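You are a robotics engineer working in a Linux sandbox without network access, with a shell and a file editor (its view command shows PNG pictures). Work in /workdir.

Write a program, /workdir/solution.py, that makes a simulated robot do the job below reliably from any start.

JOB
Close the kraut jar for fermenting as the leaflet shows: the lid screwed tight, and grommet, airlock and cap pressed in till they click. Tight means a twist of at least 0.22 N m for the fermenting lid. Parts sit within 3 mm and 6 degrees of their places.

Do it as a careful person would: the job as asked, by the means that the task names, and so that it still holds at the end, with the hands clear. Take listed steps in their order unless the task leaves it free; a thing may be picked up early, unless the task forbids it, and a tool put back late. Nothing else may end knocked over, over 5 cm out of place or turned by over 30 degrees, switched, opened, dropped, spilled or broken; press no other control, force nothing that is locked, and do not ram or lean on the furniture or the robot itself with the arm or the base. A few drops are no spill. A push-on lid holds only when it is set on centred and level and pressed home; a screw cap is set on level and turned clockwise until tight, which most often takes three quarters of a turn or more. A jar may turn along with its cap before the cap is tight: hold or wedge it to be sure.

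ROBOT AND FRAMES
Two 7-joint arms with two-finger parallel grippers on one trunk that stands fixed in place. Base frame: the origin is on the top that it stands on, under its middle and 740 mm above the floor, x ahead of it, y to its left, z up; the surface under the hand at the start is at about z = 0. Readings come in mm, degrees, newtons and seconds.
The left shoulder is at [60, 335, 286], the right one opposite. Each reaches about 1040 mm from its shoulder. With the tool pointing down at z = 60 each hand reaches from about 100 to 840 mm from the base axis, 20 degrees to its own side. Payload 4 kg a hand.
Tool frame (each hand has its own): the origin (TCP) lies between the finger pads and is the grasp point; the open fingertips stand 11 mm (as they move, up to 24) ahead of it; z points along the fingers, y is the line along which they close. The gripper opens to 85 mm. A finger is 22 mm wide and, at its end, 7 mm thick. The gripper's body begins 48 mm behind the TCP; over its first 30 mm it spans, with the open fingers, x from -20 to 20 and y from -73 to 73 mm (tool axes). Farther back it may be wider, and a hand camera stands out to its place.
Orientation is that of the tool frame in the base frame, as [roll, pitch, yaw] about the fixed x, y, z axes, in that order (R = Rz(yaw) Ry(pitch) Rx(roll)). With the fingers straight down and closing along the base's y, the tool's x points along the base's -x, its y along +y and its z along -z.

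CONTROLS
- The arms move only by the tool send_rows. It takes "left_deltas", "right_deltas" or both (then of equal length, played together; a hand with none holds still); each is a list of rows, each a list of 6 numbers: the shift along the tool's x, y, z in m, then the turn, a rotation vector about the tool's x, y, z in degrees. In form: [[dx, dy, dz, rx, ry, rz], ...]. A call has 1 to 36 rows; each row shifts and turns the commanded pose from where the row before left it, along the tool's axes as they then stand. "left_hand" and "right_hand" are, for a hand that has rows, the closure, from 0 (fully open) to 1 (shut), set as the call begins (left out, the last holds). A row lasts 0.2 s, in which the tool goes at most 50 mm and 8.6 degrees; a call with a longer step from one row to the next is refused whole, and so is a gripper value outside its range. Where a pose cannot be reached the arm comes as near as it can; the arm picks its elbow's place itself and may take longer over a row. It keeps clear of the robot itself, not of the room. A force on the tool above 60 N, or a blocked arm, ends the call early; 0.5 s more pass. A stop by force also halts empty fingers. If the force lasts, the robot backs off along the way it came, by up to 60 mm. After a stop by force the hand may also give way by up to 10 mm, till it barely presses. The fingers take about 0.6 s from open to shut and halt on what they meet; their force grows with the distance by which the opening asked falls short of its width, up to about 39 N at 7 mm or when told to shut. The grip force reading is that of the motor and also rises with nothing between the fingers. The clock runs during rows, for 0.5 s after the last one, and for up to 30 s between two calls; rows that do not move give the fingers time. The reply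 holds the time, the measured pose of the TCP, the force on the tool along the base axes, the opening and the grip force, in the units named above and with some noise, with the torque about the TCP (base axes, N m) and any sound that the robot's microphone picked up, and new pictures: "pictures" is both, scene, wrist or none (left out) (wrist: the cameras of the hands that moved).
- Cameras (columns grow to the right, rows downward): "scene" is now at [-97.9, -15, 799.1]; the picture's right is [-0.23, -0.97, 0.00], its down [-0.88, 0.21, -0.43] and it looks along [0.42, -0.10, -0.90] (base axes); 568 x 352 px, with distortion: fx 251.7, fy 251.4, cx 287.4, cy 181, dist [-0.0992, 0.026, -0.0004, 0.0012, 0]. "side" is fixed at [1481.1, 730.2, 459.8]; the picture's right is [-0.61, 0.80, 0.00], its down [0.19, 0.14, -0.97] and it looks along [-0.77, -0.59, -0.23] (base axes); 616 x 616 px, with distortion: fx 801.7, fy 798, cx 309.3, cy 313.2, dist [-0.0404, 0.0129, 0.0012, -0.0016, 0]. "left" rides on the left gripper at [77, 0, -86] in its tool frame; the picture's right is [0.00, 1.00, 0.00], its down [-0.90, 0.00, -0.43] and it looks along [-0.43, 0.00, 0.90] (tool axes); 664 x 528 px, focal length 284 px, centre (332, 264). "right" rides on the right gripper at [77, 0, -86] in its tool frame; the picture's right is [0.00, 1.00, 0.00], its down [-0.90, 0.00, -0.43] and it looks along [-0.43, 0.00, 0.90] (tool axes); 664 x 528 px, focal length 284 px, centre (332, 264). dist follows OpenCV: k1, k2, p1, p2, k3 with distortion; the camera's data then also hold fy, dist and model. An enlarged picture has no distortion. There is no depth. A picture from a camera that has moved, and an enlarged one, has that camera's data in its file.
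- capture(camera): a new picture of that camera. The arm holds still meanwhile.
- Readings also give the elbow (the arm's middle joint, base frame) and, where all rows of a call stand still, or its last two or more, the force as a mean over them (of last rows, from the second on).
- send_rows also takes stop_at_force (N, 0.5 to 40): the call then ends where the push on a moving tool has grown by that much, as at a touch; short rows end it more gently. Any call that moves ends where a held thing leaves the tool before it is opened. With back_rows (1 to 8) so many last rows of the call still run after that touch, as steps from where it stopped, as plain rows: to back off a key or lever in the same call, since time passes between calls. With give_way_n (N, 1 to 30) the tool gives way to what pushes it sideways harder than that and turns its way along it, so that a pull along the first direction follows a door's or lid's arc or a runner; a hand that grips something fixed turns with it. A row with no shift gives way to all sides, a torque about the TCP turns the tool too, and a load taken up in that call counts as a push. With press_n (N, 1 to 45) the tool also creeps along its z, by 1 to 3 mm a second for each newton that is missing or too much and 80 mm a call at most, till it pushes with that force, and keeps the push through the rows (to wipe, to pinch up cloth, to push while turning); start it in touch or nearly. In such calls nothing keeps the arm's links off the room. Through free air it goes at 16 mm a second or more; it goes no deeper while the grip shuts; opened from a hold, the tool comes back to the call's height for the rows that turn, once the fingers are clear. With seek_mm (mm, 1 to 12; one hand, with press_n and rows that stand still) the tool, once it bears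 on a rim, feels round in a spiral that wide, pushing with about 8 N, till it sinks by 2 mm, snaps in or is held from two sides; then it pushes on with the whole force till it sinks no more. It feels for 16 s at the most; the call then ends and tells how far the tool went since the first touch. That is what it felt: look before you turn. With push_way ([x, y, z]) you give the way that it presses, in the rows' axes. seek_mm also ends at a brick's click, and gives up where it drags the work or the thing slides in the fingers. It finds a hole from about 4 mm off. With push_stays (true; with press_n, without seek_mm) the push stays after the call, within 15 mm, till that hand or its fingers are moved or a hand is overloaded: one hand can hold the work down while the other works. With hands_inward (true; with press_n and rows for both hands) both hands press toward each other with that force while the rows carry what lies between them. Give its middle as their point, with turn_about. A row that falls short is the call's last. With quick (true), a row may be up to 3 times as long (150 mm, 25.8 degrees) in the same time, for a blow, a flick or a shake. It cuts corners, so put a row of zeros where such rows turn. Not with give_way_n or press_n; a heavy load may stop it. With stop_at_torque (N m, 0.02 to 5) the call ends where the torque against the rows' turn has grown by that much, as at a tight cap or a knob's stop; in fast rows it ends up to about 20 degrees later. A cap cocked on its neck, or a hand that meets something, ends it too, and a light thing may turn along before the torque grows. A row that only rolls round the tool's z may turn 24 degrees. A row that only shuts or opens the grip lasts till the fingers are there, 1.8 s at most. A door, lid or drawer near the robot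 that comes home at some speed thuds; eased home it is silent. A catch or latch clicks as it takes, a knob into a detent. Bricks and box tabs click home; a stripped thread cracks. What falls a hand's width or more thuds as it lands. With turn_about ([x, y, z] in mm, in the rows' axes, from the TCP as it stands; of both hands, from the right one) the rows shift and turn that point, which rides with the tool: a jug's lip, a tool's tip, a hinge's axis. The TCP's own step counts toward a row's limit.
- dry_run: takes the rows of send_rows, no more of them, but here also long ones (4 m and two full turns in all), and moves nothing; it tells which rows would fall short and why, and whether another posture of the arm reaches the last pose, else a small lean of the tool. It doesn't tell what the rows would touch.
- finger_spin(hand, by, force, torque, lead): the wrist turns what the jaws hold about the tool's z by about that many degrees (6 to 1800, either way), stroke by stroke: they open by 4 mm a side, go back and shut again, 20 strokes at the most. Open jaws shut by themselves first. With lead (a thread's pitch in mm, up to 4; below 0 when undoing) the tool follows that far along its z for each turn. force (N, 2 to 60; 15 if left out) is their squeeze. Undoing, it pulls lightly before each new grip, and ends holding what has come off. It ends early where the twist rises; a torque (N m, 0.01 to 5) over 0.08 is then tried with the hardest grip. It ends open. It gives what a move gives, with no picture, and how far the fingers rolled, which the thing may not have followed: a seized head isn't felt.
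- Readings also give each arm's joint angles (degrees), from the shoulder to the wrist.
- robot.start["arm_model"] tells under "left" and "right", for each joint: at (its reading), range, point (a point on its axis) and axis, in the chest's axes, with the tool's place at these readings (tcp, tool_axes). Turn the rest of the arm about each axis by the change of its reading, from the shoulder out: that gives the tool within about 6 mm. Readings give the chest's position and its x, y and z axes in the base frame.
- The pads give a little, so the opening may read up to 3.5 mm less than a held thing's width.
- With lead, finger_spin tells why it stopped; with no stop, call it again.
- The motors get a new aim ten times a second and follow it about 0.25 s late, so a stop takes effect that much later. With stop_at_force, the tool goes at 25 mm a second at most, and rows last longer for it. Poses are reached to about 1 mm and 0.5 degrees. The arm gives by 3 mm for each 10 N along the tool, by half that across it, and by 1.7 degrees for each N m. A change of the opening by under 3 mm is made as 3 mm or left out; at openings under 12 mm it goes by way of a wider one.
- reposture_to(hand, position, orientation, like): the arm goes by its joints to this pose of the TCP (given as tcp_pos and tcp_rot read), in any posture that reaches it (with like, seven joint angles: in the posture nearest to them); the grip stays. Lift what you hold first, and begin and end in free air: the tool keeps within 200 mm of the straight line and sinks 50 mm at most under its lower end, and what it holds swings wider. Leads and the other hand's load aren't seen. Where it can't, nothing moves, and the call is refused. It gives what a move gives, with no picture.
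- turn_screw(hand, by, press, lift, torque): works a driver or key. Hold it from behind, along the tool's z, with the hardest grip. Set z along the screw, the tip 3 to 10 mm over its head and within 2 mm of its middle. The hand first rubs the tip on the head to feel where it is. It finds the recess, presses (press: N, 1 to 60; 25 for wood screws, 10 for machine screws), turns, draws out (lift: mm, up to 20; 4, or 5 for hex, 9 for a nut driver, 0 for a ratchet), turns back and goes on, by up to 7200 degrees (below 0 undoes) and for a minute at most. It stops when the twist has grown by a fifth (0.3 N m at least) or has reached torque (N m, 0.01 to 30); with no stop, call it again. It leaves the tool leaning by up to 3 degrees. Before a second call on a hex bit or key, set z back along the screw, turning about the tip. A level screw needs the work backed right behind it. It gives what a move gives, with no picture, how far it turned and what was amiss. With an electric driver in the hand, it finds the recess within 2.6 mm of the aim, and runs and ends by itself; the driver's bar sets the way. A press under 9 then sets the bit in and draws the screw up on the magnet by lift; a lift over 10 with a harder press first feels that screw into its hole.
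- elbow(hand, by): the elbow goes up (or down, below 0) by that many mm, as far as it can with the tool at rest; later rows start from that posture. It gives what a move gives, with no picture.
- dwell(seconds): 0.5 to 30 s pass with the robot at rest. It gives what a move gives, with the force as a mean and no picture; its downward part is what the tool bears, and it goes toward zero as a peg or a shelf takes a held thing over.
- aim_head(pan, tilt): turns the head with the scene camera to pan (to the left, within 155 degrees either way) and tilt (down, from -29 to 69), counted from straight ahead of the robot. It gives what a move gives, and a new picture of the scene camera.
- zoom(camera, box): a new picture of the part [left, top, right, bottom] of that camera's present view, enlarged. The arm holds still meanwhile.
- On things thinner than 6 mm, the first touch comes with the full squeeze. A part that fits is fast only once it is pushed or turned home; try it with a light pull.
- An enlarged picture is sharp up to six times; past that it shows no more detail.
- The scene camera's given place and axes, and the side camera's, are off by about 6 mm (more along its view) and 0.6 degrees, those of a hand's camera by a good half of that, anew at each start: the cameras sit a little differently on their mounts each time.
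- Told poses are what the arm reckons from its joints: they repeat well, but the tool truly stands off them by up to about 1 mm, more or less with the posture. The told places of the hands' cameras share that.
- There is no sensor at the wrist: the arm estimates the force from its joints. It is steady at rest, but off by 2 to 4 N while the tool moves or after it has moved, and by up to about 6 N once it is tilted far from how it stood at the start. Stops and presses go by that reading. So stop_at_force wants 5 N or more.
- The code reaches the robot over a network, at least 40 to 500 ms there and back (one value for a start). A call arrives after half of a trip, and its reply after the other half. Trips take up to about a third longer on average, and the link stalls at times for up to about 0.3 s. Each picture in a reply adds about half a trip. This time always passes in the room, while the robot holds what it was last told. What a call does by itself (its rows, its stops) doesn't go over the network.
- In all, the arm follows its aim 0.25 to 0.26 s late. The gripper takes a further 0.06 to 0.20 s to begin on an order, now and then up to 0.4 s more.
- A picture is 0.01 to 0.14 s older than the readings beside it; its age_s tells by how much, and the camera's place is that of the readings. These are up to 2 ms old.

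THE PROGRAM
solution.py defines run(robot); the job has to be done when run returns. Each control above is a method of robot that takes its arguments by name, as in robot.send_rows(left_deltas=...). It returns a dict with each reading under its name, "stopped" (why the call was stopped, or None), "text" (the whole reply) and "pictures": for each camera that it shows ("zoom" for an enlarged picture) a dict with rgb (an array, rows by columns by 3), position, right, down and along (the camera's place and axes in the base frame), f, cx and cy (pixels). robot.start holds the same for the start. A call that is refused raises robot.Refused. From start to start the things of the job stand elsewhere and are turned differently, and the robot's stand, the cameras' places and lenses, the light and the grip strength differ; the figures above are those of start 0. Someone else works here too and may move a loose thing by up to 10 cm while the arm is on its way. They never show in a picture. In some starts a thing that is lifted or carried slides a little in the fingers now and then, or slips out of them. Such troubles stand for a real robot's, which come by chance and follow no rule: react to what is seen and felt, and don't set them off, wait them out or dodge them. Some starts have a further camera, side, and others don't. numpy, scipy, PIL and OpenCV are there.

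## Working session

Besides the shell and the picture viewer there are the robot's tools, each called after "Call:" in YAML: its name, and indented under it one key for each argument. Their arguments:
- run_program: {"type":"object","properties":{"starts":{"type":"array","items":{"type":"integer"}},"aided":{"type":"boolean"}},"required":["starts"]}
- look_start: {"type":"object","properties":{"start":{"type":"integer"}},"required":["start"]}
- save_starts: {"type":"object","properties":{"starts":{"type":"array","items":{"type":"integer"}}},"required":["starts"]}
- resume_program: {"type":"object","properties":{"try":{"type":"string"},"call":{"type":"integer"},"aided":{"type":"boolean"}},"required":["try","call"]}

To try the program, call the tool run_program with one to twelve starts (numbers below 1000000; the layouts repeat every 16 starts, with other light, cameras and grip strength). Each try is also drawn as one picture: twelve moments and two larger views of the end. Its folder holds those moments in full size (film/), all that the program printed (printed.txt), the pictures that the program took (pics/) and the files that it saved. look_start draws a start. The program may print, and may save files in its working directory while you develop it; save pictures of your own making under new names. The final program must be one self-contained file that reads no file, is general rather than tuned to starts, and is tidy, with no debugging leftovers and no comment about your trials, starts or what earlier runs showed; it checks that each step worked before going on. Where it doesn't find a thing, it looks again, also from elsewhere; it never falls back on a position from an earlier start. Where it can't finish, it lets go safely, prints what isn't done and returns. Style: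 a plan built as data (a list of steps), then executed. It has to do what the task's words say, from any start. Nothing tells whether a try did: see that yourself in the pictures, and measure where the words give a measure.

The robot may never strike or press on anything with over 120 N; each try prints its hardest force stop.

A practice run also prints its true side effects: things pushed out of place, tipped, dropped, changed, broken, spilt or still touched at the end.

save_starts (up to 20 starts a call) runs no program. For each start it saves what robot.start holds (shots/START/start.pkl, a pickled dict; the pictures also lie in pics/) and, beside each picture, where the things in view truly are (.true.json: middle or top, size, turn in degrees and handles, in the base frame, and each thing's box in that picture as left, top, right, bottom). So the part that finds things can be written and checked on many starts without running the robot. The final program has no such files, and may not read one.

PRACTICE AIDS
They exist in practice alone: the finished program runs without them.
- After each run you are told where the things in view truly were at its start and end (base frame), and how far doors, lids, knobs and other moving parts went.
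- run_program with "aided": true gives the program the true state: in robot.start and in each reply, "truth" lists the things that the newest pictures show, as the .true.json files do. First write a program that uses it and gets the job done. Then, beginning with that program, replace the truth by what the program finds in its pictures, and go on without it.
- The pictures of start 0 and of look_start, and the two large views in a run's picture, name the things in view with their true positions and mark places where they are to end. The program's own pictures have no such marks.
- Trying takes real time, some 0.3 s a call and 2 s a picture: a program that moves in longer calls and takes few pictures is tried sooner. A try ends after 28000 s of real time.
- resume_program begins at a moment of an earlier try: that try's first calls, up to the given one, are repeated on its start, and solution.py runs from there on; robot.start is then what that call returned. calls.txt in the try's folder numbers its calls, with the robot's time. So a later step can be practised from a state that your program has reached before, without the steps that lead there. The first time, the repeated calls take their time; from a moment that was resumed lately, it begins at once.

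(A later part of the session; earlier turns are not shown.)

```bash
cd /workdir; cat runs/061_start170/calls.txt | awk '{print $1,$2,$4}' | sed -n 40,261p | tr '\n' ';'; ls runs/061_start170/pics | wc -l; ls runs/061_start170/pics | tr '\n' ' ' | cut -c1-3000
```

```text
40 130.0 zoom;41 137.4 reposture_to;42 137.8 capture;43 138.4 zoom;44 170.3 send_rows;45 178.2 reposture_to;46 180.6 reposture_to;47 183.0 reposture_to;48 183.4 zoom;49 184.7 send_rows;50 189.0 send_rows;51 190.5 send_rows;52 192.0 send_rows;53 193.9 reposture_to;54 195.5 send_rows;55 199.2 reposture_to;56 199.6 capture;57 205.4 reposture_to;58 205.8 capture;59 211.7 reposture_to;60 212.1 capture;61 215.8 reposture_to;62 216.3 zoom;63 222.1 reposture_to;64 222.5 zoom;65 228.2 reposture_to;66 228.6 zoom;67 231.5 reposture_to;68 231.8 capture;69 237.6 reposture_to;70 238.0 capture;71 243.8 reposture_to;72 244.2 capture;73 247.6 reposture_to;74 247.9 zoom;75 253.7 reposture_to;76 254.1 zoom;77 259.9 reposture_to;78 260.3 zoom;79 264.1 reposture_to;80 264.4 capture;81 270.2 reposture_to;82 270.6 capture;83 276.4 reposture_to;84 276.8 capture;85 280.5 reposture_to;86 280.9 zoom;87 286.7 reposture_to;88 287.1 zoom;89 292.9 reposture_to;90 293.4 zoom;91 297.1 reposture_to;92 299.6 reposture_to;93 302.8 reposture_to;94 303.1 capture;95 308.9 reposture_to;96 309.4 capture;97 319.7 reposture_to;98 320.2 capture;99 327.4 reposture_to;100 329.9 reposture_to;101 332.4 reposture_to;102 332.7 zoom;103 338.6 reposture_to;104 339.0 zoom;105 349.3 reposture_to;106 349.7 zoom;107 354.3 reposture_to;108 357.5 reposture_to;109 359.3 reposture_to;110 362.5 reposture_to;111 362.9 capture;112 368.7 reposture_to;113 369.1 capture;114 379.5 reposture_to;115 379.9 capture;116 387.1 reposture_to;117 388.8 reposture_to;118 391.5 reposture_to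;119 394.2 reposture_to;120 394.8 zoom;121 400.6 reposture_to;122 401.0 zoom;123 411.3 reposture_to;124 411.7 zoom;125 416.3 reposture_to;126 416.7 capture;127 422.5 reposture_to;128 422.9 capture;129 428.7 reposture_to;130 429.1 capture;131 433.7 reposture_to;132 434.1 zoom;133 439.9 reposture_to;134 440.4 zoom;135 446.2 reposture_to;136 446.6 zoom;137 451.1 reposture_to;138 454.3 reposture_to;139 456.6 reposture_to;140 457.0 capture;141 462.8 reposture_to;142 463.2 capture;143 473.6 reposture_to;144 473.9 capture;145 481.2 reposture_to;146 483.9 reposture_to;147 486.4 reposture_to;148 486.9 zoom;149 492.7 reposture_to;150 493.0 zoom;151 503.4 reposture_to;152 503.7 zoom;153 508.0 reposture_to;154 511.2 reposture_to;155 511.6 capture;156 517.4 reposture_to;157 517.7 capture;158 523.6 reposture_to;159 532.2 reposture_to;160 532.6 capture;161 537.1 reposture_to;162 537.5 zoom;163 543.3 reposture_to;164 543.7 zoom;165 549.5 reposture_to;166 549.9 zoom;167 553.6 reposture_to;168 556.1 reposture_to;169 561.6 reposture_to;170 562.1 capture;171 565.2 reposture_to;172 565.6 capture;173 571.4 reposture_to;174 571.8 capture;175 577.5 reposture_to;176 577.9 capture;177 586.0 reposture_to;178 587.7 reposture_to;179 590.2 reposture_to;180 592.7 reposture_to;181 593.0 zoom;182 598.9 reposture_to;183 599.2 zoom;184 609.7 reposture_to;185 610.1 zoom;186 614.3 reposture_to;187 617.5 reposture_to;188 619.6 reposture_to;189 620.0 capture;190 625.8 reposture_to;191 626.2 capture;192 632.2 reposture_to;193 640.8 reposture_to;194 641.2 capture;195 650.5 reposture_to;196 652.2 reposture_to;197 654.8 reposture_to;198 657.2 reposture_to;199 657.6 zoom;200 663.4 reposture_to;201 663.9 zoom;202 674.2 reposture_to;203 674.6 zoom;204 678.7 reposture_to;205 681.9 reposture_to;206 684.6 reposture_to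;207 687.3 reposture_to;208 687.7 capture;209 693.5 reposture_to;210 693.9 capture;211 704.2 reposture_to;212 704.5 capture;213 708.9 reposture_to;214 712.5 reposture_to;215 715.0 reposture_to;216 717.5 reposture_to;217 717.9 zoom;218 723.7 reposture_to;219 724.1 zoom;220 734.3 reposture_to;221 734.7 zoom;222 739.0 reposture_to;223 740.8 reposture_to;224 741.2 capture;225 746.9 reposture_to;226 747.3 capture;227 753.1 reposture_to;228 753.5 capture;229 756.0 reposture_to;230 759.5 reposture_to;231 759.9 zoom;232 765.7 reposture_to;233 766.1 zoom;234 771.9 reposture_to;235 772.4 zoom;236 778.1 reposture_to;237 780.6 reposture_to;238 783.1 reposture_to;239 785.2 reposture_to;240 785.6 capture;241 788.3 reposture_to;242 790.9 reposture_to;243 793.4 reposture_to;244 802.8 reposture_to;245 804.9 reposture_to;246 805.2 capture;247 808.2 reposture_to;248 811.5 reposture_to;249 814.8 reposture_to;250 817.0 reposture_to;251 817.4 capture;252 820.4 reposture_to;253 825.7 reposture_to;254 831.1 reposture_to;255 834.3 reposture_to;256 836.4 reposture_to;257 836.8 capture;258 839.5 reposture_to;259 842.0 reposture_to;260 844.5 reposture_to;261 853.2 reposture_to;210
000_left.json 000_left.png 000_right.json 000_right.png 000_scene.json 000_scene.png 000_side.json 000_side.png 004_right.json 004_right.png 008_left.json 008_left.png 009_scene.json 009_scene.png 012_right.json 012_right.png 015_right.json 015_right.png 018_right.json 018_right.png 021_right.json 021_right.png 026_left.json 026_left.png 029_left.json 029_left.png 032_left.json 032_left.png 035_left.json 035_left.png 037_left.json 037_left.png 038_zoom.json 038_zoom.png 041_left.json 041_left.png 042_zoom.json 042_zoom.png 045_left.json 045_left.png 046_zoom.json 046_zoom.png 051_right.json 051_right.png 052_zoom.json 052_zoom.png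 055_right.json 055_right.png 056_zoom.json 056_zoom.png 059_right.json 059_right.png 060_zoom.json 060_zoom.png 067_zoom.json 067_zoom.png 076_left.json 076_left.png 079_left.json 079_left.png 081_left.json 081_left.png 083_zoom.json 083_zoom.png 086_zoom.json 086_zoom.png 089_zoom.json 089_zoom.png 091_left.json 091_left.png 093_left.json 093_left.png 096_left.json 096_left.png 098_zoom.json 098_zoom.png 100_zoom.json 100_zoom.png 103_zoom.json 103_zoom.png 105_left.json 105_left.png 107_left.json 107_left.png 110_left.json 110_left.png 112_zoom.json 112_zoom.png 114_zoom.json 114_zoom.png 117_zoom.json 117_zoom.png 121_right.json 121_right.png 124_right.json 124_right.png 126_right.json 126_right.png 131_zoom.json 131_zoom.png 133_zoom.json 133_zoom.png 136_zoom.json 136_zoom.png 141_right.json 141_right.png 144_right.json 144_right.png 146_right.json 146_right.png 152_zoom.json 152_zoom.png 154_zoom.json 154_zoom.png 157_zoom.json 157_zoom.png 159_left.json 159_left.png 161_left.json 161_left.png 163_left.json 163_left.png 166_zoom.json 166_zoom.png 168_zoom.json 168_zoom.png 170_zoom.json 170_zoom.png 175_right.json 175_right.png 177_right.json 177_right.png 179_right.json 179_right.png 184_zoom.json 184_zoom.png 186_zoom.json 186_zoom.png 188_zoom.json 188_zoom.png 192_left.json 192_left.png 194_left.json 194_left.png 197_left.json 197_left.png 200_zoom.json 200_zoom.png 202_zoom.json 202_zoom.png 204_zoom.json 204_zoom.png 208_right.json 208_right.png 210_right.json 210_right.png 213_right.json 213_right.png 215_right.json 215_right.png 220_zoom.json 220_zoom.png 223_zoom.json 223_zoom.png 225_zoom.json 225_zoom.png 229_right.json 229_right.png 231_right.json 231_right.png 235_right.json 235_right.png 240_zoom.json 240_zoom.png 242_zoom.json 242_zoom.png 245_zoom.json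 245_zoom.png 250_right.json 250_right.png 252_right.json 252_right.png 254_right.json 254_right.png 260_zoom.json 260_zoom.png 262_zoom.json 262_zoom.png 264_zoom.json 264_zoom.png 267_left.json 267_left.png 269_left.json 269_left.png 272_left.json 272_left.png 275_zoom.json 275_zoom.png 277_zoom.json 277_zoom.png 279_zoom.json 279_zoom.png 284_left.json 284_left.png 291_left.json 291_left.png 296_right.json 296_right.png 303_right.json 303_right.png 
```

View /workdir/runs/061_start170/film.png

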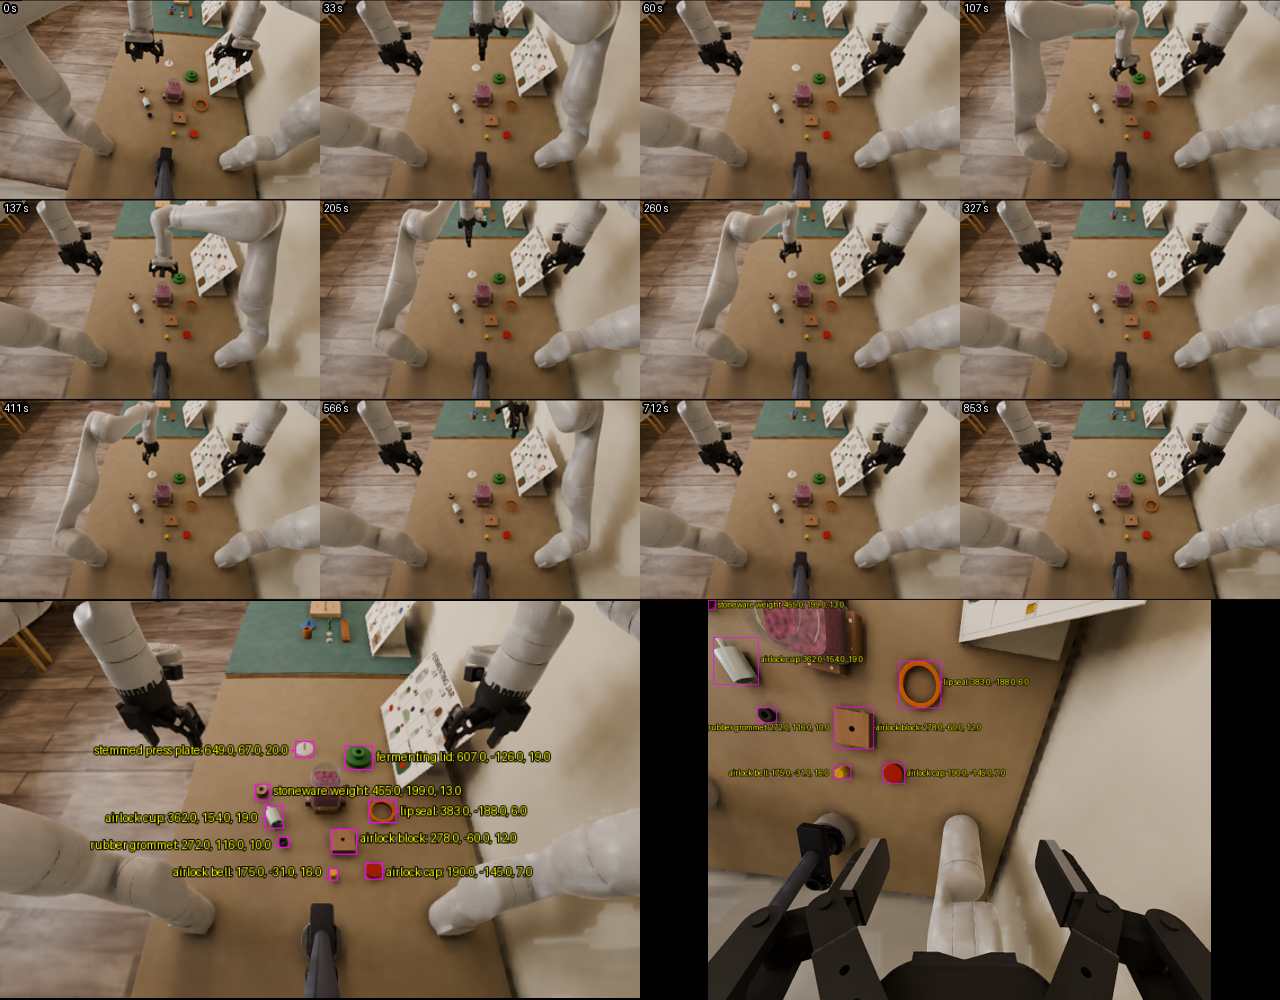

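```bash
cd /workdir && cat dev/p7_crew.py
```

```text
# ----------------------------------------------------------------------------- getting about and looking

class Crew:
    """Both arms in their room: how they get about, and how they find and measure things."""

    def __init__(self, robot):
        self.link, self.refusal, self.head = Link(robot), robot.Refused, Mount()
        self.arms = [Arm(self.link, side) for side in ("right", "left")]
        self.room, self.active = Room(self.arms), self.arms[0]
        self.offsets = {arm: np.zeros(3) for arm in self.arms}

    def follow_route(self, arm, posture, tool=None):
        barred = []
        while len(barred) < 4:
            trip = (arm, arm.posture, posture, hand_cloud(arm.gap, arm.part, arm.held), [arm.part], barred)
            way = self.room.route(*trip) or self.room.route(*trip, margin=12)
            if way is None:
                break
            for node in way:
                if not arm.swing(node, tool if node is posture else None):
                    barred.append((arm.posture, node))
                    break
            else:
                return
        raise Setback(f"the {arm.side} arm has no clear way")

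    def park(self, arm):
        if np.abs(arm.posture - self.room.parking(arm)).max() > 5:
            arm.back_out()
            self.follow_route(arm, self.room.parking(arm))

    def travel(self, reach):
        """Bring an arm to a hover pose. Only one arm is out at a time."""
        if reach.arm is not self.active:
            self.park(self.active)
        self.active = reach.arm
        self.follow_route(reach.arm, reach.posture, reach.hover)

    def lookout(self, arm, place, yaw):
        tool = Pose(place, hand_axes(yaw))
        return self.room.reach(arm, tool, tool, hand_cloud(85), self.room.solids(arm), least=20)

    def tour(self, place, count, arms=None, target=None):
        """Take an arm to up to count lookouts over a place, each turned well away from the others
        and with a free sight of the target, if there is one."""
        inward = unit((self.room.where[JAR].p - place) * [1, 1, 0])
        for shift in (0 * UP, UP * 60, inward * 80 + UP * 40, inward * 160 + UP * 80, inward * 260 + UP * 100):
            left = [self.lookout(arm, place + shift, yaw) for arm in arms or self.arms for yaw in YAWS[::2]]
            left = [reach for reach in filter(None, left)
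                    if target is None or reach.sight(target, self.room.solids(reach.arm)) > 3]
            if left:
                break
        while left and count:
            reach = min(left, key=lambda r: r.cost + 0.1 * np.abs(r.posture - r.arm.posture).sum())
            left.remove(reach)
            if self.room.route(reach.arm, reach.arm.posture, reach.posture, hand_cloud(85)):
                self.travel(reach)
                yield reach.arm
                left = [r for r in left if r.arm is reach.arm and angle_between(r.tool.R[:, 0], reach.tool.R[:, 0]) > 85]
                count -= 1

    def look_from_head(self, pan):
        return View(self.link.call("aim_head", pan=pan, tilt=58)["pictures"]["scene"], self.head)

    def round_the_jar(self, arm, height, turns):
        """Take an arm over the jar, with its camera at these turns from the arm's own direction."""
        jar = self.room.where[JAR].p
        for extra in turns:
            for change in (0, 25, -25):
                reach = self.lookout(arm, jar + UP * height, bearing(jar - arm.chain.shoulder) + extra + change)
                if reach is not None and self.room.route(arm, arm.posture, reach.posture, hand_cloud(85)):
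                    self.travel(reach)
                    yield
                    break

    @staticmethod
    def tuck_in(arm):
        """Take an elbow that stands out straight inward, away from what is beside the robot. The hand rides along."""
        chain, tool = arm.chain, arm.pose
        first, second = arm.posture[:2] * chain.signs[:2]
        upper, side = chain.upper * turn(UP * first) @ turn((0, second, 0)) @ UP, np.copysign(1, second)
        outward = upper[1] * np.sign(chain.shoulder[1])
        for x, y in np.linspace(upper[:2], (max(upper[0], 30), 0), 4)[1:] if outward > 10 else ():
            moved = vec(x, y, np.sqrt(chain.upper ** 2 - x ** 2 - y ** 2))
            posture = chain.complete(bearing(side * moved), side * angle_between(moved, UP),
                                     tool.shifted(moved - upper), arm.posture)
            if posture is not None:
                arm.swing(posture)

    def unfold(self, arm):
        """Swing the arm out of its first posture, with the elbow inside and the hand kept low on the way."""
        self.tuck_in(arm)
        goal = self.room.aloft(arm, 470, 20)
        highest = max(tool.p[2] for tool in arm.chain.place([arm.posture, goal])[2])
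        for posture in np.linspace(arm.posture, goal, 2 + int(np.abs(goal - arm.posture)[:6].max() / 30))[1:]:
            while arm.chain.place([posture])[2][0].p[2] > highest + 1:
                posture += vec(0, 0, 0, 1, 0, -1, 0) * np.sign(posture)
            arm.swing(posture)

    def get_ready(self):
        for _ in range(3):
            try:
                return self.survey()
            except (Setback, self.refusal) as setback:
                print(setback)
        raise Stuck("the arms do not get round the table")

    def survey(self):
        """Find the jar, the leaflet and the parts, and learn how each hand's camera sits."""
        room = self.room
        for arm in sorted(self.arms, key=lambda arm: arm is not self.active):
            self.unfold(arm)
            room.marks.append(arm.pose.p[:2])
            arm.swing(room.parking(arm))
            arm.look()
        overviews, wide, close = [], [], {arm: [] for arm in self.arms}
        for pan in (0, -40, 40):
            overviews.append(self.look_from_head(pan))
            jar = jar_place(overviews[-1:])
            if jar is not None:
                break
        else:
            jar = jar_place([arm.last_view for arm in self.arms])
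        if jar is None:
            raise Stuck("the jar is not to be seen")
        room.note(JAR, Pose(jar))
        for arm in self.arms:
            wide += [arm.look() for _ in self.round_the_jar(arm, 380, (-135, -45, 45, 135))]
        room.note(JAR, Pose(jar_place(wide + overviews)))
        leaflet = find_leaflet(overviews + wide, room.where[JAR].p)
        leaflet = leaflet or find_leaflet([self.look_from_head(pan) for pan in (-40, 40)] + wide, room.where[JAR].p)
        if leaflet is not None:
            room.note(LEAFLET, leaflet)
        for arm in self.arms[::-1]:
            for _ in self.round_the_jar(arm, 220, (135, 15, -105) if arm is self.arms[1] else (-105, 15, 135)):
                wide.append(arm.look())
                close[arm].append(arm.look_closely(room.where[JAR].p + UP * 100, 80))
        self.take_stock(wide, close)

    def take_stock(self, wide, close):
        room, groups = self.room, {}
        for thing in ON_TABLE:
            found = [s for view in wide for s in sightings(view, thing, thing.tilts[:1], self.accounted(view, thing))]
            group = agreed(found, thing.shape)
            if len(group) >= 3:
                groups[thing] = group
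                room.where[thing] = max(group, key=lambda s: s.score).pose
        jars = {}
        for arm in self.arms:
            calibrate(arm.mount, [(thing.shape, group) for thing, group in groups.items() if thing.tilts[0] == 0])
            jars[arm] = fit_jar(close[arm], room.where[JAR].p)
        room.note(JAR, Pose(np.mean([jar.p for jar in jars.values()], 0), jars[self.arms[0]].R))
        self.offsets = {arm: jar.p - room.where[JAR].p for arm, jar in jars.items()}
        for thing, group in groups.items():
            room.note(thing, best_fit(thing, group)[1])

    def accounted(self, view, thing):
        """The mask of what other things, whose places are known, cover in a picture."""
        mask = np.zeros(view.rgb.shape[:2], np.uint8)
        for other, pose in self.room.where.items():
            if other is not thing:
                border = np.ones((5, 5) if other is LEAFLET else (1, 1))
                mask |= cv2.dilate(view.cover(other.shape, pose).astype(np.uint8), border)
        return mask > 0

    def search(self, thing, near):
        """Look for a thing on the table from one lookout after another, the nearest first."""
        room = self.room
        room.where.pop(thing, None)
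        self.active.open_to(85)
        grid = np.mgrid[150:800:210, -330:331:220, 0:1].reshape(3, -1).T.astype(float)
        grid = grid[room.beyond_known(grid) < 120]
        for place in [near * [1, 1, 0], *sorted(grid, key=lambda place: np.linalg.norm(place - near))]:
            views = [arm.look() for arm in self.tour(place + UP * 290, 3)]
            found = [s for view in views for s in sightings(view, thing, thing.tilts, self.accounted(view, thing))]
            for _ in range(2):
                group = agreed(found, thing.shape)
                if group:
                    middle = group[0].pose.carry(thing.shape.middle)
                    if self.make_sure(thing, middle, group):
                        return
                    found = [s for s in found if np.linalg.norm(s.pose.carry(thing.shape.middle) - middle) > 22]
        raise Stuck(f"the {thing.name} is not to be found")

    def make_sure(self, thing, middle, hints):
        """Look at a hinted place from close by and from several sides, and note the thing if it rests there."""
        views = [arm.look_closely(middle, thing.shape.radius + 40) for arm in self.tour(middle + UP * 130, 3, target=middle)]
        found = [s for view in views
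                 for s in sightings(view, thing, thing.tilts, self.accounted(view, thing), near=middle, within=40)]
        found = found or [Sighting(view, hint.pose, hint.score) for view in views for hint in hints]
        if found:
            score, pose = best_fit(thing, found)
            if score > 0.55:
                self.room.note(thing, pose)
        return thing in self.room.where

    def known(self, arm, thing):
        """A thing's pose as this arm reckons it."""
        return self.room.where[thing].shifted(self.offsets[arm])

    def learn(self, arm, thing, pose):
        self.room.where[thing] = pose.shifted(-self.offsets[arm])

    def screens(self, arm, thing):
        """The things that may hide parts of a thing from this arm's camera."""
        place = self.room.where[thing].p
        near = [other for other, pose in self.room.where.items()
                if other not in (thing, LEAFLET, arm.part) and np.linalg.norm((pose.p - place)[:2]) < 130]
        in_hand = [(arm.part.shape, arm.pose @ arm.held)] if arm.part else []
        return [(other.shape, self.known(arm, other)) for other in near] + in_hand

    def measure(self, arm, thing):
        """Measure a thing anew from where the arm stands; tell how well the picture bears it out."""
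        shape, pose, screens = thing.shape, self.known(arm, thing), self.screens(arm, thing)
        view = arm.look_closely(pose.carry(shape.middle), max(shape.radius, shape.height / 2) + 22)
        if pose.p[2] > 60:
            fit = fit_raised([view], shape, pose, screens, play=0.3)
            score, sight = match(view, thing, fit, screens), unit(fit.p - view.camera.p) * [1, 1, 0]
            # A flat view tells little of depth, so along it the fit is mostly set aside.
            fit = fit.shifted(0.7 * (sight @ sight) * ((pose.p - fit.p) @ sight) * sight)
        else:
            score, fit = best_rest([view], thing, [pose], 8, screens)
        if score > 0.45:
            self.learn(arm, thing, fit)
        return score

    def measure_in_hand(self, arm, seat=None):
        """Measure the held part anew. A seat under it is fitted to the same picture, so that both share its errors."""
        shape = arm.part.shape
        view = arm.look_closely((arm.pose @ arm.held).carry(shape.middle), max(shape.radius, shape.height / 2) + 18)
        score, held = fit_in_hand(view, arm.part, arm.held)
        if score > 0.55:
            arm.held = held
        if seat is not None:
            screens = self.screens(arm, seat)
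            fit = fit_raised([view], seat.shape, self.known(arm, seat), screens, play=0.02, reach=3)
            if edge_support(view, seat.shape, fit, screens) > 0.72:
                self.learn(arm, seat, fit)
        return score

    def inspect(self, part, ledges):
        """Measure a part on the jar from two sides; tell how well the pictures bear it out. If it is not
        where it was put, it may stand aside on one of the ledges (heights)."""
        arm, shape = self.active, part.shape
        pose, screens = self.known(arm, part), self.screens(arm, part)
        arm.open_to(85)
        top = max(135, pose.p[2] + shape.height)
        views = [arm.look_closely(pose.carry(shape.middle), max(shape.radius, shape.height / 2) + 22)
                 for _ in self.tour(vec(*pose.p[:2], top + 60), 2, [arm])]
        if not views:
            raise Setback(f"the {arm.side} hand does not get over the jar")
        fits, shaded = [], part is not self.room.stack[-1]
        for start, reach in [(pose, 5)] + [(Pose(vec(*pose.p[:2], z)), reach) for z in ledges for reach in (10, 28)]:
            fit = fit_raised(views, shape, start, screens, reach=reach)
            fits.append((np.mean([edge_support(view, shape, fit, screens) if shaded else match(view, part, fit, screens)
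                                  for view in views]), fit))
            if fits[-1][0] > 0.68:
                break
        score, pose = max(fits, key=lambda fit: fit[0])
        if score > 0.45:
            self.learn(arm, part, pose)
        return score
```

```bash
cd /workdir && cat dev/p4_find.py
```

```text
# ----------------------------------------------------------------------------- finding things

@dataclass
class Sighting:
    view: View
    pose: Pose
    score: float


def stands(pose):
    return pose.z[2] > 0.9


def lies(pose):
    return abs(pose.z[2]) <= 0.9


def share_in_view(view, shape, pose, screens=()):
    outline = shape.outline(pose.local(view.camera.p))[0]
    return len(visible_edges(view, shape, pose, screens)[0]) / max(len(outline), 1)


def match(view, thing, pose, screens=()):
    """From 0 to 1: how well the picture shows the thing at that pose, by its edges and its colour."""
    if share_in_view(view, thing.shape, pose, screens) < 0.4:
        return 0.0
    support = edge_support(view, thing.shape, pose, screens)
    skin = pose.carry(thing.shape.skin)
    pixels = view.project(skin[in_sight(view, skin, [(thing.shape, pose), *screens])]).round().astype(int)
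    share = view.coloured(thing.colour)[pixels[:, 1], pixels[:, 0]].sum() / max(len(pixels), 1)
    return support * float(np.interp(share, (0.05, 0.4), (0.85 if thing.dark_hole else 0.0, 1.0)))


def on_table(places):
    distances = np.hypot(places[..., 0], places[..., 1])
    return (distances > 62) & (distances < 1150) & (places[..., 0] > -150)


def blobs(view, mask, z, least, most):
    """The patches of a mask that would cover between least and most mm^2 at the height z: (place, patch)."""
    _, labels, stats, centres = cv2.connectedComponentsWithStats(mask.astype(np.uint8))
    places = view.on_level(centres, z)
    depths = view.camera.local(places)[:, 2]
    areas = stats[:, 4] * (depths / view.f) ** 2 * depths / np.linalg.norm(places - view.camera.p, axis=1)
    good = (areas > least) & (areas < most) & (stats[:, 4] > 5) & on_table(places) & view.shows(places)
    return [(places[i], labels == i) for i in sorted(np.flatnonzero(good[1:]) + 1, key=lambda i: -areas[i])]


def likely_places(view, thing, ignore):
    """Where patches of the thing's colour, or dark spots like its hole, lie in a picture."""
    shape = thing.shape
    plan = np.pi * shape.radius ** 2
    mask = cv2.morphologyEx((view.coloured(thing.colour) & ~ignore).astype(np.uint8), cv2.MORPH_OPEN, np.ones((2, 2)))
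    found = blobs(view, mask, shape.height / 2, 0.12 * plan, 2 * plan + 4 * shape.radius * shape.height)[:6]
    if thing.dark_hole:
        value = view.hsv[..., 2]
        size = int(28 * view.scale(view.on_level(view.size / 2, 0))) | 1
        dark = value < 0.72 * cv2.morphologyEx(value, cv2.MORPH_CLOSE, np.ones((size + 4, size + 4)))
        for place, _ in blobs(view, dark & ~ignore, shape.height, 30, 260):
            around = np.median(view.sample(view.project(place + ring(14, 0)[0])[None], view.hsv)[0], 0)
            if 10 < around[0] < 36 and around[2] > 0.55:
                found.append((place, None))
    return found


def first_guesses(view, thing, place, patch, tilt):
    """The resting poses at a place that are worth fitting."""
    shape = thing.shape
    if isinstance(shape, Prism):
        return [shape.resting(place, 0, yaw) for yaw in (0, 22, 45, 68)]
    if tilt % 180 == 0:
        return [shape.resting(place, tilt)]
    if patch is None:
        return []
    rated = []
    for yaw in range(0, 360, 18):
        pose = shape.resting(place, tilt, yaw)
        cover = cv2.moments(view.cover(shape, pose).astype(np.uint8))
        if cover["m00"]:
            pose = pose.shifted(place - view.on_level(vec(cover["m10"], cover["m01"]) / cover["m00"], place[2]))
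            cover = view.cover(shape, pose)
            rated.append((np.count_nonzero(cover & patch) / np.count_nonzero(cover | patch), yaw, pose))
    rated.sort(key=lambda entry: -entry[0])
    opposite = [entry for entry in rated if abs(wrap(entry[1] - rated[0][1])) > 120]
    return [pose for overlap, _, pose in rated[:1] + opposite[:1] if overlap > 0.35]


def settle(views, shape, pose, reach, screens=()):
    """Fit a resting thing: it may shift over its support and turn about the upright."""
    turns = isinstance(shape, Prism) or abs(pose.z[2]) < 0.99
    pose = slide_to_edges(views, shape, pose, LEVEL, reach, screens)
    return fit_pose(views, shape, pose, (3, 3, 0, 0, 0, 10 if turns else 0), (3, 2, 1.2, 0.7, 0.4), screens)


def sightings(view, thing, tilts, ignore, near=None, within=np.inf):
    """All places in one picture where the thing seems to rest, the best first."""
    found = []
    for place, patch in likely_places(view, thing, ignore):
        if near is not None and np.hypot(*(place - near)[:2]) > within:
            continue
        for tilt in tilts:
            for guess in first_guesses(view, thing, place, patch, tilt):
                if share_in_view(view, thing.shape, guess) > 0.6:
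                    pose = settle([view], thing.shape, guess, 5 if patch is None else 6 + thing.shape.radius / 4)
                    found.append(Sighting(view, pose, match(view, thing, pose)))
    return sorted((s for s in found if s.score > 0.5), key=lambda s: -s.score)


def agreed(found, shape):
    """Of sightings from several pictures, those of the one place that has the most support: one per picture."""
    middles = np.array([s.pose.carry(shape.middle) for s in found]).reshape(-1, 3)
    groups = []
    for middle in middles:
        close = [s for s, other in zip(found, middles) if np.linalg.norm(other - middle) < 22]
        groups.append(list({id(s.view): s for s in sorted(close, key=lambda s: s.score)}.values()))
    return max(groups, key=lambda group: sum((s.score - 0.45) ** 2 for s in group), default=[])


def best_rest(views, thing, guesses, reach, screens=()):
    """How well the best of some resting poses suits the pictures, and that pose. A lying one is also tried end for end."""
    shape, fits = thing.shape, []
    turned = [(guess.nudged(vec(0, 0, 0, 0, 0, 180), shape.belly), 0.04) for guess in guesses if lies(guess)]
    for guess, doubt in [(guess, 0.0) for guess in guesses] + turned:
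        pose = settle(views, shape, guess, reach, screens)
        fits.append((np.mean([match(view, thing, pose, screens) for view in views]) - doubt, pose))
    return max(fits, key=lambda fit: fit[0])


def best_fit(thing, group):
    """How well the best resting pose suits all pictures of a group of sightings, and that pose."""
    views, guesses = list(dict.fromkeys(s.view for s in group)), []
    for s in sorted(group, key=lambda s: -s.score):
        if all(angle_between(s.pose.z, guess.z) > 25 for guess in guesses):
            guesses.append(s.pose)
    return best_rest(views, thing, guesses, 6)


def fit_raised(views, shape, pose, screens, play=3.0, reach=5.0):
    """Fit a part on the jar, where it may also stand high or lean."""
    pose = slide_to_edges(views, shape, pose, LEVEL, reach, screens)
    return fit_pose(views, shape, pose, (2, 2, play, 1.5 * play, 1.5 * play, 0), (play,) + FINE, screens)


def fit_in_hand(view, part, held):
    """A held part's pose in the tool frame, and how well it matches. Between the pads it may have slid or tipped,
    and rubber is squashed."""
    tool, shape, soft = view.tool, part.shape, part.grip.squashes > 0

    def squashed(extra=0.0):
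        return tool @ Pose(R=np.diag([1, min(1, view.gap / part.grip.width - 0.02) + extra if soft else 1, 1]))

    def moved(start, x):
        return start.nudged(x[:6], start.local(vec(0, 0, 12)))

    fits, shifted, loose = [], (2, 0.5, 1, 0.03, 0.03, 0.03, 0.02), (2, 0.5, 2, 2, 5, 2, 0.02)
    guesses = [(0, 0, shifted), (0, 0, loose)] + [(tip, 16, loose) for tip in (0, 6, -6, 14, -14, 25, -25, 40, -40)]
    for tip, reach, spread in guesses:
        start = moved(held, vec(0, 0, 0, 0, tip, 0))
        if reach:
            shift = slide_to_edges([view], shape, squashed() @ start, tool.R.T[::2], reach).p - (squashed() @ start).p
            start = start.shifted(shift @ tool.R)
        (pose,), x = fit_edges([(view, shape)], lambda x: [squashed(x[6]) @ moved(start, x)], spread, FINE)
        score = (match(view, part, pose) + edge_support(view, shape, pose)) / 2
        fits.append((score - 0.002 * (abs(tip) + reach), moved(start, x)))
        if fits[-1][0] > 0.78:
            break
    return max(fits, key=lambda fit: fit[0])


def jar_place(views):
    """The middle of the largest patch of kraut, or None."""
    places = []
    for view in views:
        mask = cv2.morphologyEx(view.coloured(JAR.colour).astype(np.uint8), cv2.MORPH_OPEN, np.ones((3, 3)))
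        patches = blobs(view, mask, 65, 2500, 22000)
        if patches:
            places.append(min(patches, key=lambda found: np.median(view.hsv[found[1], 0]))[0])
    return np.median(places, 0) * [1, 1, 0] if places else None


def fit_jar(views, place):
    """The jar's pose from several pictures at once, as its glass shows too many edges for one."""
    shape = JAR.shape
    guesses = [slide_to_edges(views, shape, shape.resting(place, 0, yaw), LEVEL, 16) for yaw in range(0, 90, 10)]
    pose = max(guesses, key=lambda guess: sum(edge_votes(v, shape, guess, np.zeros((1, 3)), 1.2, ()) for v in views))
    return fit_pose(views, shape, pose, (2, 2, 0, 0, 0, 5), (1.5, 1.2, 0.8, 0.6, 0.4, 0.4))


def find_leaflet(views, jar):
    """The leaflet's pose, or None: a white board that faces the jar, with bare table round its foot."""
    board = LEAFLET.shape
    inner = vec(board.radius, board.depth, board.height) * [(x, h, h) for x in np.linspace(-0.92, 0.92, 7)
                                                           for h in (0.06, 0.3, 0.6, 0.9)]
    outer = np.array([(x, -18, 0) for x in np.linspace(-200, 200, 7)] + [(x, y, 0) for x in (-230, 230) for y in (0, 25)])
    whites = [cv2.blur(view.coloured(WHITE).astype(np.float32), (7, 7)) for view in views]

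    def best(grid):
        along = np.c_[np.cos(np.radians(grid[:, 2])), np.sin(np.radians(grid[:, 2])), 0 * grid[:, 2]]
        axes = np.stack([along, np.cross(UP, along), np.tile(UP, (len(grid), 1))], 1)
        means = []
        for probes in (inner, outer):
            points = probes @ axes + (grid * [1, 1, 0])[:, None]
            total, weight = 0.0, 0.0
            for view, white in zip(views, whites):
                pixels = view.project(points)
                seen = ((pixels > 0) & (pixels < view.size * [1, 1 if view.tool is None else 0.6])).all(-1)
                total, weight = total + view.sample(pixels, white) * seen, weight + seen
            means.append(((total + 0.15) / (weight + 0.3)).mean(1))
        scores = means[0] - means[1]
        return grid[scores.argmax()], scores.max()

    coarse = np.mgrid[-100:1000:20, -700:700:20, -50:51:10].reshape(3, -1).T.astype(float)
    away = coarse[:, :2] - jar[:2]
    coarse[:, 2] += np.degrees(np.arctan2(away[:, 1], away[:, 0])) - 90
    coarse = coarse[np.abs(np.linalg.norm(away, axis=1) - 370) < 230]
    rough = max((best(part) for part in np.array_split(coarse, 8)), key=lambda found: found[1])[0]
    (x, y, yaw), score = best(rough + np.mgrid[-30:31:5, -30:31:5, -10:11:2].reshape(3, -1).T)
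    if score < 0.4:
        return None
    return fit_pose(views, board, Pose((x, y, 0), turn(UP * yaw)), (15, 15, 0, 0, 0, 3), (14, 10, 7, 5))


def calibrate(mount, groups):
    """Set a hand camera's mount so that its sightings of each standing thing meet in one place.
    What they leave open, such as a turn about the tool's axis, stays as it is told."""
    marks = []
    for index, (shape, group) in enumerate(groups):
        for s in group:
            if s.view.mount is mount and share_in_view(s.view, shape, s.pose) > 0.9:
                middle = fit_pose([s.view], shape, s.pose, (3, 3, 5, 0, 0, 0), (1.5, 1, 0.6, 0.4)).carry(shape.middle)
                seen = s.view.camera.local(middle)
                marks.append((index, s.view, s.pose.carry(shape.middle), seen[:2] / seen[2]))
    starts = {index: middle for index, _, middle, _ in marks}

    def misses(x):
        mount.error = x[:6]
        moves = x[6:].reshape(-1, 2)
        seen = [(view.camera.local(starts[index] + vec(*moves[index], 0)), ray) for index, view, _, ray in marks]
        off = np.ravel([at[:2] - ray * at[2] for at, ray in seen]) / 0.3
        return np.r_[0.5 * np.arcsinh(off), x[:6] / (2.5, 2.5, 5, 0.3, 0.3, 0.3), x[6:] / 100]

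    mount.error = least_squares(misses, np.zeros(6 + 2 * len(groups))).x[:6]
```

```bash
cd /workdir && cat dev/p3_view.py; cat dev/p2b_parts.py; cat dev/hdr.py dev/pics.py dev/build.sh
```

```text
# ----------------------------------------------------------------------------- pictures

TABLE_RGB = vec(165, 135, 100)


class Mount:
    """How a camera truly sits, against the place that is told for it, and how it renders the table."""

    def __init__(self):
        self.error = np.zeros(6)
        self.table_rgb = None

    def correct(self, told):
        return told @ Pose(self.error[:3], turn(self.error[3:]))


class View:
    """One picture, free of distortion, with its camera and the fingers that stand in its way."""

    def __init__(self, picture, mount, tool=None, gap=None):
        self.f, self.centre = picture["f"], vec(picture["cx"], picture["cy"])
        self.rgb = np.ascontiguousarray(picture["rgb"])
        if picture.get("dist") is not None:
            lens = np.array([[self.f, 0, self.centre[0]], [0, picture.get("fy", self.f), self.centre[1]], [0, 0, 1]])
            plain = lens.copy()
            plain[1, 1] = self.f
            self.rgb = cv2.undistort(self.rgb, lens, np.array(picture["dist"], float), None, plain)
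        u, _, vt = np.linalg.svd(np.c_[picture["right"], picture["down"], picture["along"]])
        self.told = Pose(picture["position"], u @ vt)
        self.mount, self.tool, self.gap = mount, tool, gap
        self.size = np.array(self.rgb.shape[1::-1])
        self.smooth = cv2.GaussianBlur(np.sqrt(self.rgb.astype(np.float32) / 255), (0, 0), 0.8)
        self.table_rgb = mount.table_rgb = self.table_colour()

    def table_colour(self):
        """The table's colour just ahead of the robot; a narrow view keeps what its camera saw last."""
        places = np.mgrid[100:700:12, -200:200:12, 0:1].reshape(3, -1).T
        places = places[self.shows(places)]
        last = self.mount.table_rgb
        if len(places) < 60 or (last is not None and self.f > self.size[0]):
            return TABLE_RGB if last is None else last
        colours = self.sample(self.project(places)[None], self.rgb)[0] + 1.0
        if last is not None:
            ratios = np.log(colours / last)
            colours = colours[(np.ptp(ratios, axis=1) < 0.2) & (np.abs(ratios[:, 1]) < 0.5)]
        return np.median(colours, 0) if len(colours) >= 40 else last

    @cached_property
    def hsv(self):
        """Hue (-60 to 300), saturation and brightness, balanced so that the table has brightness 1."""
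        balanced = self.smooth ** 2 * (255 * TABLE_RGB / self.table_rgb / TABLE_RGB[0]).astype(np.float32)
        hsv = cv2.cvtColor(balanced, cv2.COLOR_RGB2HSV)
        hsv[..., 0] = (hsv[..., 0] + 60) % 360 - 60
        return hsv

    def coloured(self, colour):
        low, high = np.array(colour, float).T
        return cv2.inRange(self.hsv, low, high) > 0

    @property
    def camera(self):
        return self.mount.correct(self.told)

    def project(self, points, camera=None):
        local = (camera or self.camera).local(points)
        return local[..., :2] / np.maximum(local[..., 2:], 1.0) * self.f + self.centre - 0.5

    def on_level(self, pixels, z):
        """Where the rays through these pixels meet the height z."""
        camera, pixels = self.camera, np.asarray(pixels, float)
        rays = np.concatenate([(pixels + 0.5 - self.centre) / self.f, np.ones(pixels.shape[:-1] + (1,))], -1)
        rays = rays @ camera.R.T
        return camera.p + rays * (z - camera.p[2]) / np.minimum(rays[..., 2:], -1e-3)

    def scale(self, point):
        """Pixels per mm at a point."""
        return self.f / max(self.camera.local(point)[2], 1.0)

    def shows(self, points, border=2):
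        pixels = self.project(points)
        inside = ((pixels > border) & (pixels < self.size - 1 - border)).all(-1)
        if self.tool is None:
            return inside
        return inside & ~behind_fingers(self.tool.local(points), self.tool.local(self.camera.p), self.gap)

    def sample(self, pixels, image=None):
        pixels = np.asarray(pixels, np.float32)
        flat = pixels.reshape(-1, pixels.shape[-2], 2)
        image = self.smooth if image is None else image
        values = cv2.remap(image, flat[..., 0], flat[..., 1], cv2.INTER_LINEAR, borderMode=cv2.BORDER_REPLICATE)
        return values.reshape(pixels.shape[:-1] + image.shape[2:])

    def cover(self, shape, pose):
        """The mask of the pixels that a thing covers."""
        mask = np.zeros(self.rgb.shape[:2], np.uint8)
        camera = pose.inverse() @ self.camera
        if isinstance(shape.faces, np.ndarray):
            faces = self.project(shape.faces, camera)
        else:
            faces = [self.project(face, camera) for face in shape.faces]
        for face in faces:
            cv2.fillConvexPoly(mask, np.round(np.clip(face, -4000, 4000) * 8).astype(np.int32), 1, shift=3)
        return mask > 0


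def tip_reach(gap):
    """How far the fingertips stand ahead of the TCP at an opening."""
    return np.sqrt(57.5 ** 2 - (gap / 2 - 5) ** 2) - 32.6


def finger_boxes(gap):
    """Pad, backing, knuckle, links and body of both fingers as (low, high) corners in the tool frame."""
    y, tip = gap / 2, tip_reach(gap)
    one = np.array([[(-11, y, tip - 38), (11, y + 7, tip)],
                    [(-7.5, y + 7, tip - 43), (7.5, y + 14, tip - 6)],
                    [(-14, y - 1, tip - 56), (14, y + 31, tip - 38)],
                    [(-20, min(y, 0.6 * y + 4), -60), (20, 61 + 0.28 * y, tip - 56)],
                    [(-20, 0, -100), (20, 61 + 0.28 * y, -56)]])
    other = one.copy()
    other[:, :, 1] = -one[:, ::-1, 1]
    return np.concatenate([one, other])


def behind_fingers(points, eye, gap):
    """Which points (tool frame) the gripper hides from its own camera."""
    boxes = finger_boxes(gap) + vec(-0.8, 0.8)[:, None]
    way = (points - eye)[..., None, None, :] + 1e-9
    crossings = (boxes - eye) / way
    enter, leave = crossings.min(-2).max(-1), crossings.max(-2).min(-1)
    return ((enter < leave) & (enter < 1) & (leave > 0)).any(-1)


# ----------------------------------------------------------------------------- fitting shapes to edges

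EDGE_FLOOR = 0.006


def in_sight(view, points, screens):
    """Which points are in the picture and not behind the fingers or one of the screens: (shape, pose) pairs."""
    seen = view.shows(points)
    for shape, pose in screens:
        seen &= ~shape.hides(pose.local(points), pose.local(view.camera.p))
    return seen


def visible_edges(view, shape, pose, screens=()):
    """A thing's edge points in view: in its own frame, in the picture, and their normals there."""
    points, tangents = shape.outline(pose.local(view.camera.p))
    placed = pose.carry(points)
    seen = in_sight(view, placed, screens)
    pixels = view.project(placed[seen])
    along = view.project(pose.carry(points + 0.1 * tangents)[seen]) - pixels
    along /= np.linalg.norm(along, axis=1, keepdims=True) + 1e-12
    return points[seen], pixels, along[:, ::-1] * [1, -1]


def edge_profiles(view, pixels, normals, reach):
    """How sharply the colour changes at whole-pixel steps along each normal."""
    steps = np.arange(-reach - 1, reach + 2)
    across = pixels[:, None] + normals[:, None] * steps[:, None]
    along = normals[:, None, ::-1] * [1, -1]
    colours = sum(view.sample(across + along * side) for side in (-1.5, 0, 1.5)) / 3
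    change = (colours[:, 2:] - colours[:, :-2]) / 2
    grey = change.mean(-1, keepdims=True)
    return np.sqrt(grey[..., 0] ** 2 + 3 * ((change - grey) ** 2).sum(-1))


def nearest_edges(view, pixels, normals, reach):
    """For each point, the offset along its normal to the likeliest edge, and how clear that edge is."""
    reach = int(np.ceil(reach)) + 1
    strength = edge_profiles(view, pixels, normals, reach)
    before, middle, after = strength[:, :-2], strength[:, 1:-1], strength[:, 2:]
    steps = np.arange(1 - reach, reach)
    clear = np.where((middle > before) & (middle >= after), middle ** 2 / (middle ** 2 + EDGE_FLOOR ** 2), 0)
    best = (clear * np.sqrt(middle) * np.exp(-(steps / reach) ** 2 * 2)).argmax(1)
    rows = np.arange(len(pixels))
    a, b, c = before[rows, best], middle[rows, best], after[rows, best]
    return steps[best] + np.clip((a - c) / (2 * np.minimum(a - 2 * b + c, -1e-9)), -0.5, 0.5), clear[rows, best]


def fit_edges(sights, place, spread, reaches, screens=()):
    """Least squares on edges; gives the poses and the unknowns. sights: (view, shape) pairs; place(x) gives the
    shapes' poses; spread: how far each unknown is expected from zero; reaches: search widths in mm, round by round."""
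    spread = np.array(spread, float)
    x = np.zeros(len(spread))
    for reach in reaches:
        found = []
        for (view, shape), pose in zip(sights, place(x)):
            points, pixels, normals = visible_edges(view, shape, pose, screens)
            width = max(2.0, reach * view.scale(pose.carry(shape.middle)))
            offsets, clear = nearest_edges(view, pixels, normals, width) if len(points) else (np.zeros(0),) * 2
            found.append((points, normals, pixels + normals * offsets[:, None], clear, np.full(len(points), width)))

        def misses(values):
            return np.concatenate([((view.project(pose.carry(f[0])) - f[2]) * f[1]).sum(1)
                                   for (view, _), pose, f in zip(sights, place(values), found)])

        clear, width = (np.concatenate([f[i] for f in found]) for i in (3, 4))
        miss = misses(x)
        slopes = np.array([(misses(x + 0.01 * axis) - miss) / 0.01 for axis in np.eye(len(x))]).T
        step = np.zeros(len(x))
        for softness in (1.0, 0.6, 0.4, 0.3):
            weights = clear / (1 + ((miss + slopes @ step) / (softness * width)) ** 2) ** 2 / (0.5 * width) ** 2
            step = -np.linalg.solve(slopes.T @ (slopes * weights[:, None]) + np.diag(spread ** -2),
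                                    slopes.T @ (weights * miss) + x / spread ** 2)
        x = x + step
    return place(x), x


def edge_support(view, shape, pose, screens=()):
    """The share of a thing's visible edges that the picture bears out."""
    points, pixels, normals = visible_edges(view, shape, pose, screens)
    if len(points) < 20:
        return 0.0
    width = max(1.2, 0.4 * view.scale(pose.carry(shape.middle)))
    offsets, clear = nearest_edges(view, pixels, normals, 2 * width)
    return float(np.mean(clear * (np.abs(offsets) < width)))


def edge_votes(view, shape, pose, shifts, spacing, screens):
    """How much edge the outline meets under each of these shifts."""
    points, _, normals = visible_edges(view, shape, pose, screens)
    if len(points) < 20:
        return np.zeros(len(shifts))
    every = 1 + len(points) // 250
    points, normals = points[::every], normals[::every]
    width = max(1.0, spacing * view.scale(pose.carry(shape.middle)))
    soft = view.smooth if width < 1.3 else cv2.GaussianBlur(view.smooth, (0, 0), 0.6 * width)
    moved = view.project(pose.carry(points) + shifts[:, None])
    change = (view.sample(moved + normals * width, soft) - view.sample(moved - normals * width, soft)) / 2
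    grey = change.mean(-1, keepdims=True)
    strength = np.sqrt(grey[..., 0] ** 2 + 3 * ((change - grey) ** 2).sum(-1))
    return (strength / (strength + 4 * EDGE_FLOOR)).mean(1)


def slide_to_edges(views, shape, pose, ways, reach, screens=()):
    """The pose, shifted along two directions by up to reach mm, whose outline meets the most edges."""
    scale = max(view.scale(pose.carry(shape.middle)) for view in views)
    ticks = np.linspace(-reach, reach, int(np.clip(reach * scale, 5, 14)) * 2 + 1)
    shifts = np.stack(np.meshgrid(ticks, ticks), -1).reshape(-1, 2) @ np.array(ways)
    votes = sum(edge_votes(view, shape, pose, shifts, ticks[1] - ticks[0], screens) for view in views)
    return pose.shifted(shifts[votes.argmax()]) if votes.any() else pose


LEVEL = (vec(1, 0, 0), vec(0, 1, 0))
FINE = (2.5, 1.5, 1.0, 0.6, 0.4, 0.4)


def fit_pose(views, shape, pose, spread, reaches=FINE, screens=()):
    """Refine a pose; spread gives the play in x, y, z (mm) and about them (degrees), 0 where it is fixed."""
    free = np.flatnonzero(spread)

    def place(x):
        step = np.zeros(6)
        step[free] = x
        return [pose.nudged(step, shape.middle)] * len(views)

    return fit_edges([(view, shape) for view in views], place, np.array(spread)[free], reaches, screens)[0][0]


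# ----------------------------------------------------------------------------- the things of the job

@dataclass(frozen=True)
class Grip:
    """Where the fingers take a part: the height on its axis, the width there and how far the tips reach past.
    A ring is taken by its wall, beside the axis, and rubber squashes between the pads."""

    level: float
    width: float
    bite: float
    beside: float = 0.0
    squashes: float = 0.0


@dataclass(frozen=True, eq=False)
class Thing:
    """A thing's look: colour holds ranges of hue, saturation and brightness; tilts are the ways it can rest."""

    name: str
    shape: Shape
    colour: tuple
    tilts: tuple = (0,)
    grip: Grip = None
    dark_hole: bool = False

    @property
    def loose(self):
        return self.grip is not None


SOFT = "soft"
WHITE = ((-60, 300), (0, 0.22), (0.85, 3))
JAR = Thing("jar", Prism(square(44, 20.5), 85, [ring(37, 135), ring(41, 135), ring(37, 106)], foot=False),
            ((-55, 4), (0.2, 0.9), (0.3, 1.6)))
LEAFLET = Thing("leaflet", Board(420, 151, 265), WHITE)
BLOCK = Thing("block", Prism(square(35), 24, [ring(5.75, 24)]), ((20, 32), (0.5, 0.7), (0.6, 1.25)), dark_hole=True)
PLATE = Thing("plate", Round((0, 0), (33, 0), (33, 4), (6, 4, SOFT), (6, 38.5), (4.5, 40), (0, 40)),
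              WHITE, (0, 128), Grip(28, 12, 10))
WEIGHT = Thing("weight", Round((7, 0), (21, 0), (21, 26), (7, 26)),
               ((14, 31), (0.56, 0.95), (0.4, 1.2)), (0, 90), Grip(20, 42, 6), dark_hole=True)
SEAL = Thing("seal", Round((32.5, 0), (35.5, 0), (35.5, 9.5, SOFT), (41, 9.5), (41, 11.5), (32.5, 11.5)),
             ((16, 34), (0.66, 1), (1.0, 3)), (0, 180), Grip(9, 10.8, 6, beside=35.6))
LID = Thing("lid", Round((42, 0), (47, 0), (47, 20), (23, 20), (23, 38), (10.2, 38), (8.9, 36.5), (8.9, 17), (42, 17)),
            ((75, 140), (0.25, 1), (0.2, 1.5)), (0, 180), Grip(30, 46, 7.5))
GROMMET = Thing("grommet", Round((5, 0), (7, 0), (8, 1), (8, 10, SOFT), (14, 10), (14, 20), (6.9, 20), (5.3, 18.5, SOFT)),
                ((-60, 300), (0, 1), (0, 0.48)), (0, 90, 180), Grip(15, 28, 3.5, squashes=10))
CUP = Thing("cup", Round((0, 0), (3.8, 0), (5, 1.2), (5, 20), (19, 20), (19, 69.2), (18.2, 70, SOFT), (16.8, 70, SOFT),
                         (16, 69.2), (16, 23), (5, 23), (5, 62), (3.5, 63.5, SOFT), (0, 63.5)),
            ((-60, 300), (0, 0.26), (0.6, 3)), (90, 180), Grip(47, 38, 12))
BELL = Thing("bell", Round((8.5, 0), (10.9, 0), (10.9, 30.7), (9.7, 32), (0, 32), (0, 29), (8.5, 29)),
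             ((35, 56), (0.52, 1), (0.7, 3)), (0, 90, 180), Grip(26, 22, 6))
CAP = Thing("cap", Round((19.5, 0), (23, 0), (23, 11.7), (21.8, 13), (0, 13), (0, 10), (19.5, 10)),
            ((-12, 17), (0.62, 1), (0.5, 3)), (0, 180), Grip(7, 46, 5))
ON_TABLE = (LID, SEAL, CAP, BELL, PLATE, CUP, GROMMET, BLOCK, WEIGHT)
exec('\n'.join(open(f'/workdir/dev/{f}.py').read() for f in 'p0_head p1_geom p2_shapes p2b_parts p3_view p4_find p5_arm p6_room draw mont util'.split()))
SHAPES={t.name:t.shape for t in ON_TABLE+(JAR,)}
import glob,cv2,sys
sys.path.insert(0,'/workdir/dev')
from mont import mont
d=glob.glob('/workdir/runs/%s*'%sys.argv[1])[0]
f=[x for n in sys.argv[2:] for x in sorted(glob.glob(d+'/pics/%03d_*.png'%int(n)))]
mont([cv2.imread(x)[...,::-1] for x in f],'/tmp/m.png',2 if len(f) in(2,4) else 3,480,[x.split('/')[-1] for x in f])
#!/bin/sh
# usage: build.sh [dev]
cd /workdir/dev
cat p0_head.py p1_geom.py p2_shapes.py p2b_parts.py p3_view.py p4_find.py p5_arm.py p6_room.py p7_crew.py p8_job.py > /workdir/solution.py
[ "$1" = dev ] && cat trace.py >> /workdir/solution.py
python -m py_compile /workdir/solution.py && wc -l /workdir/solution.py
```

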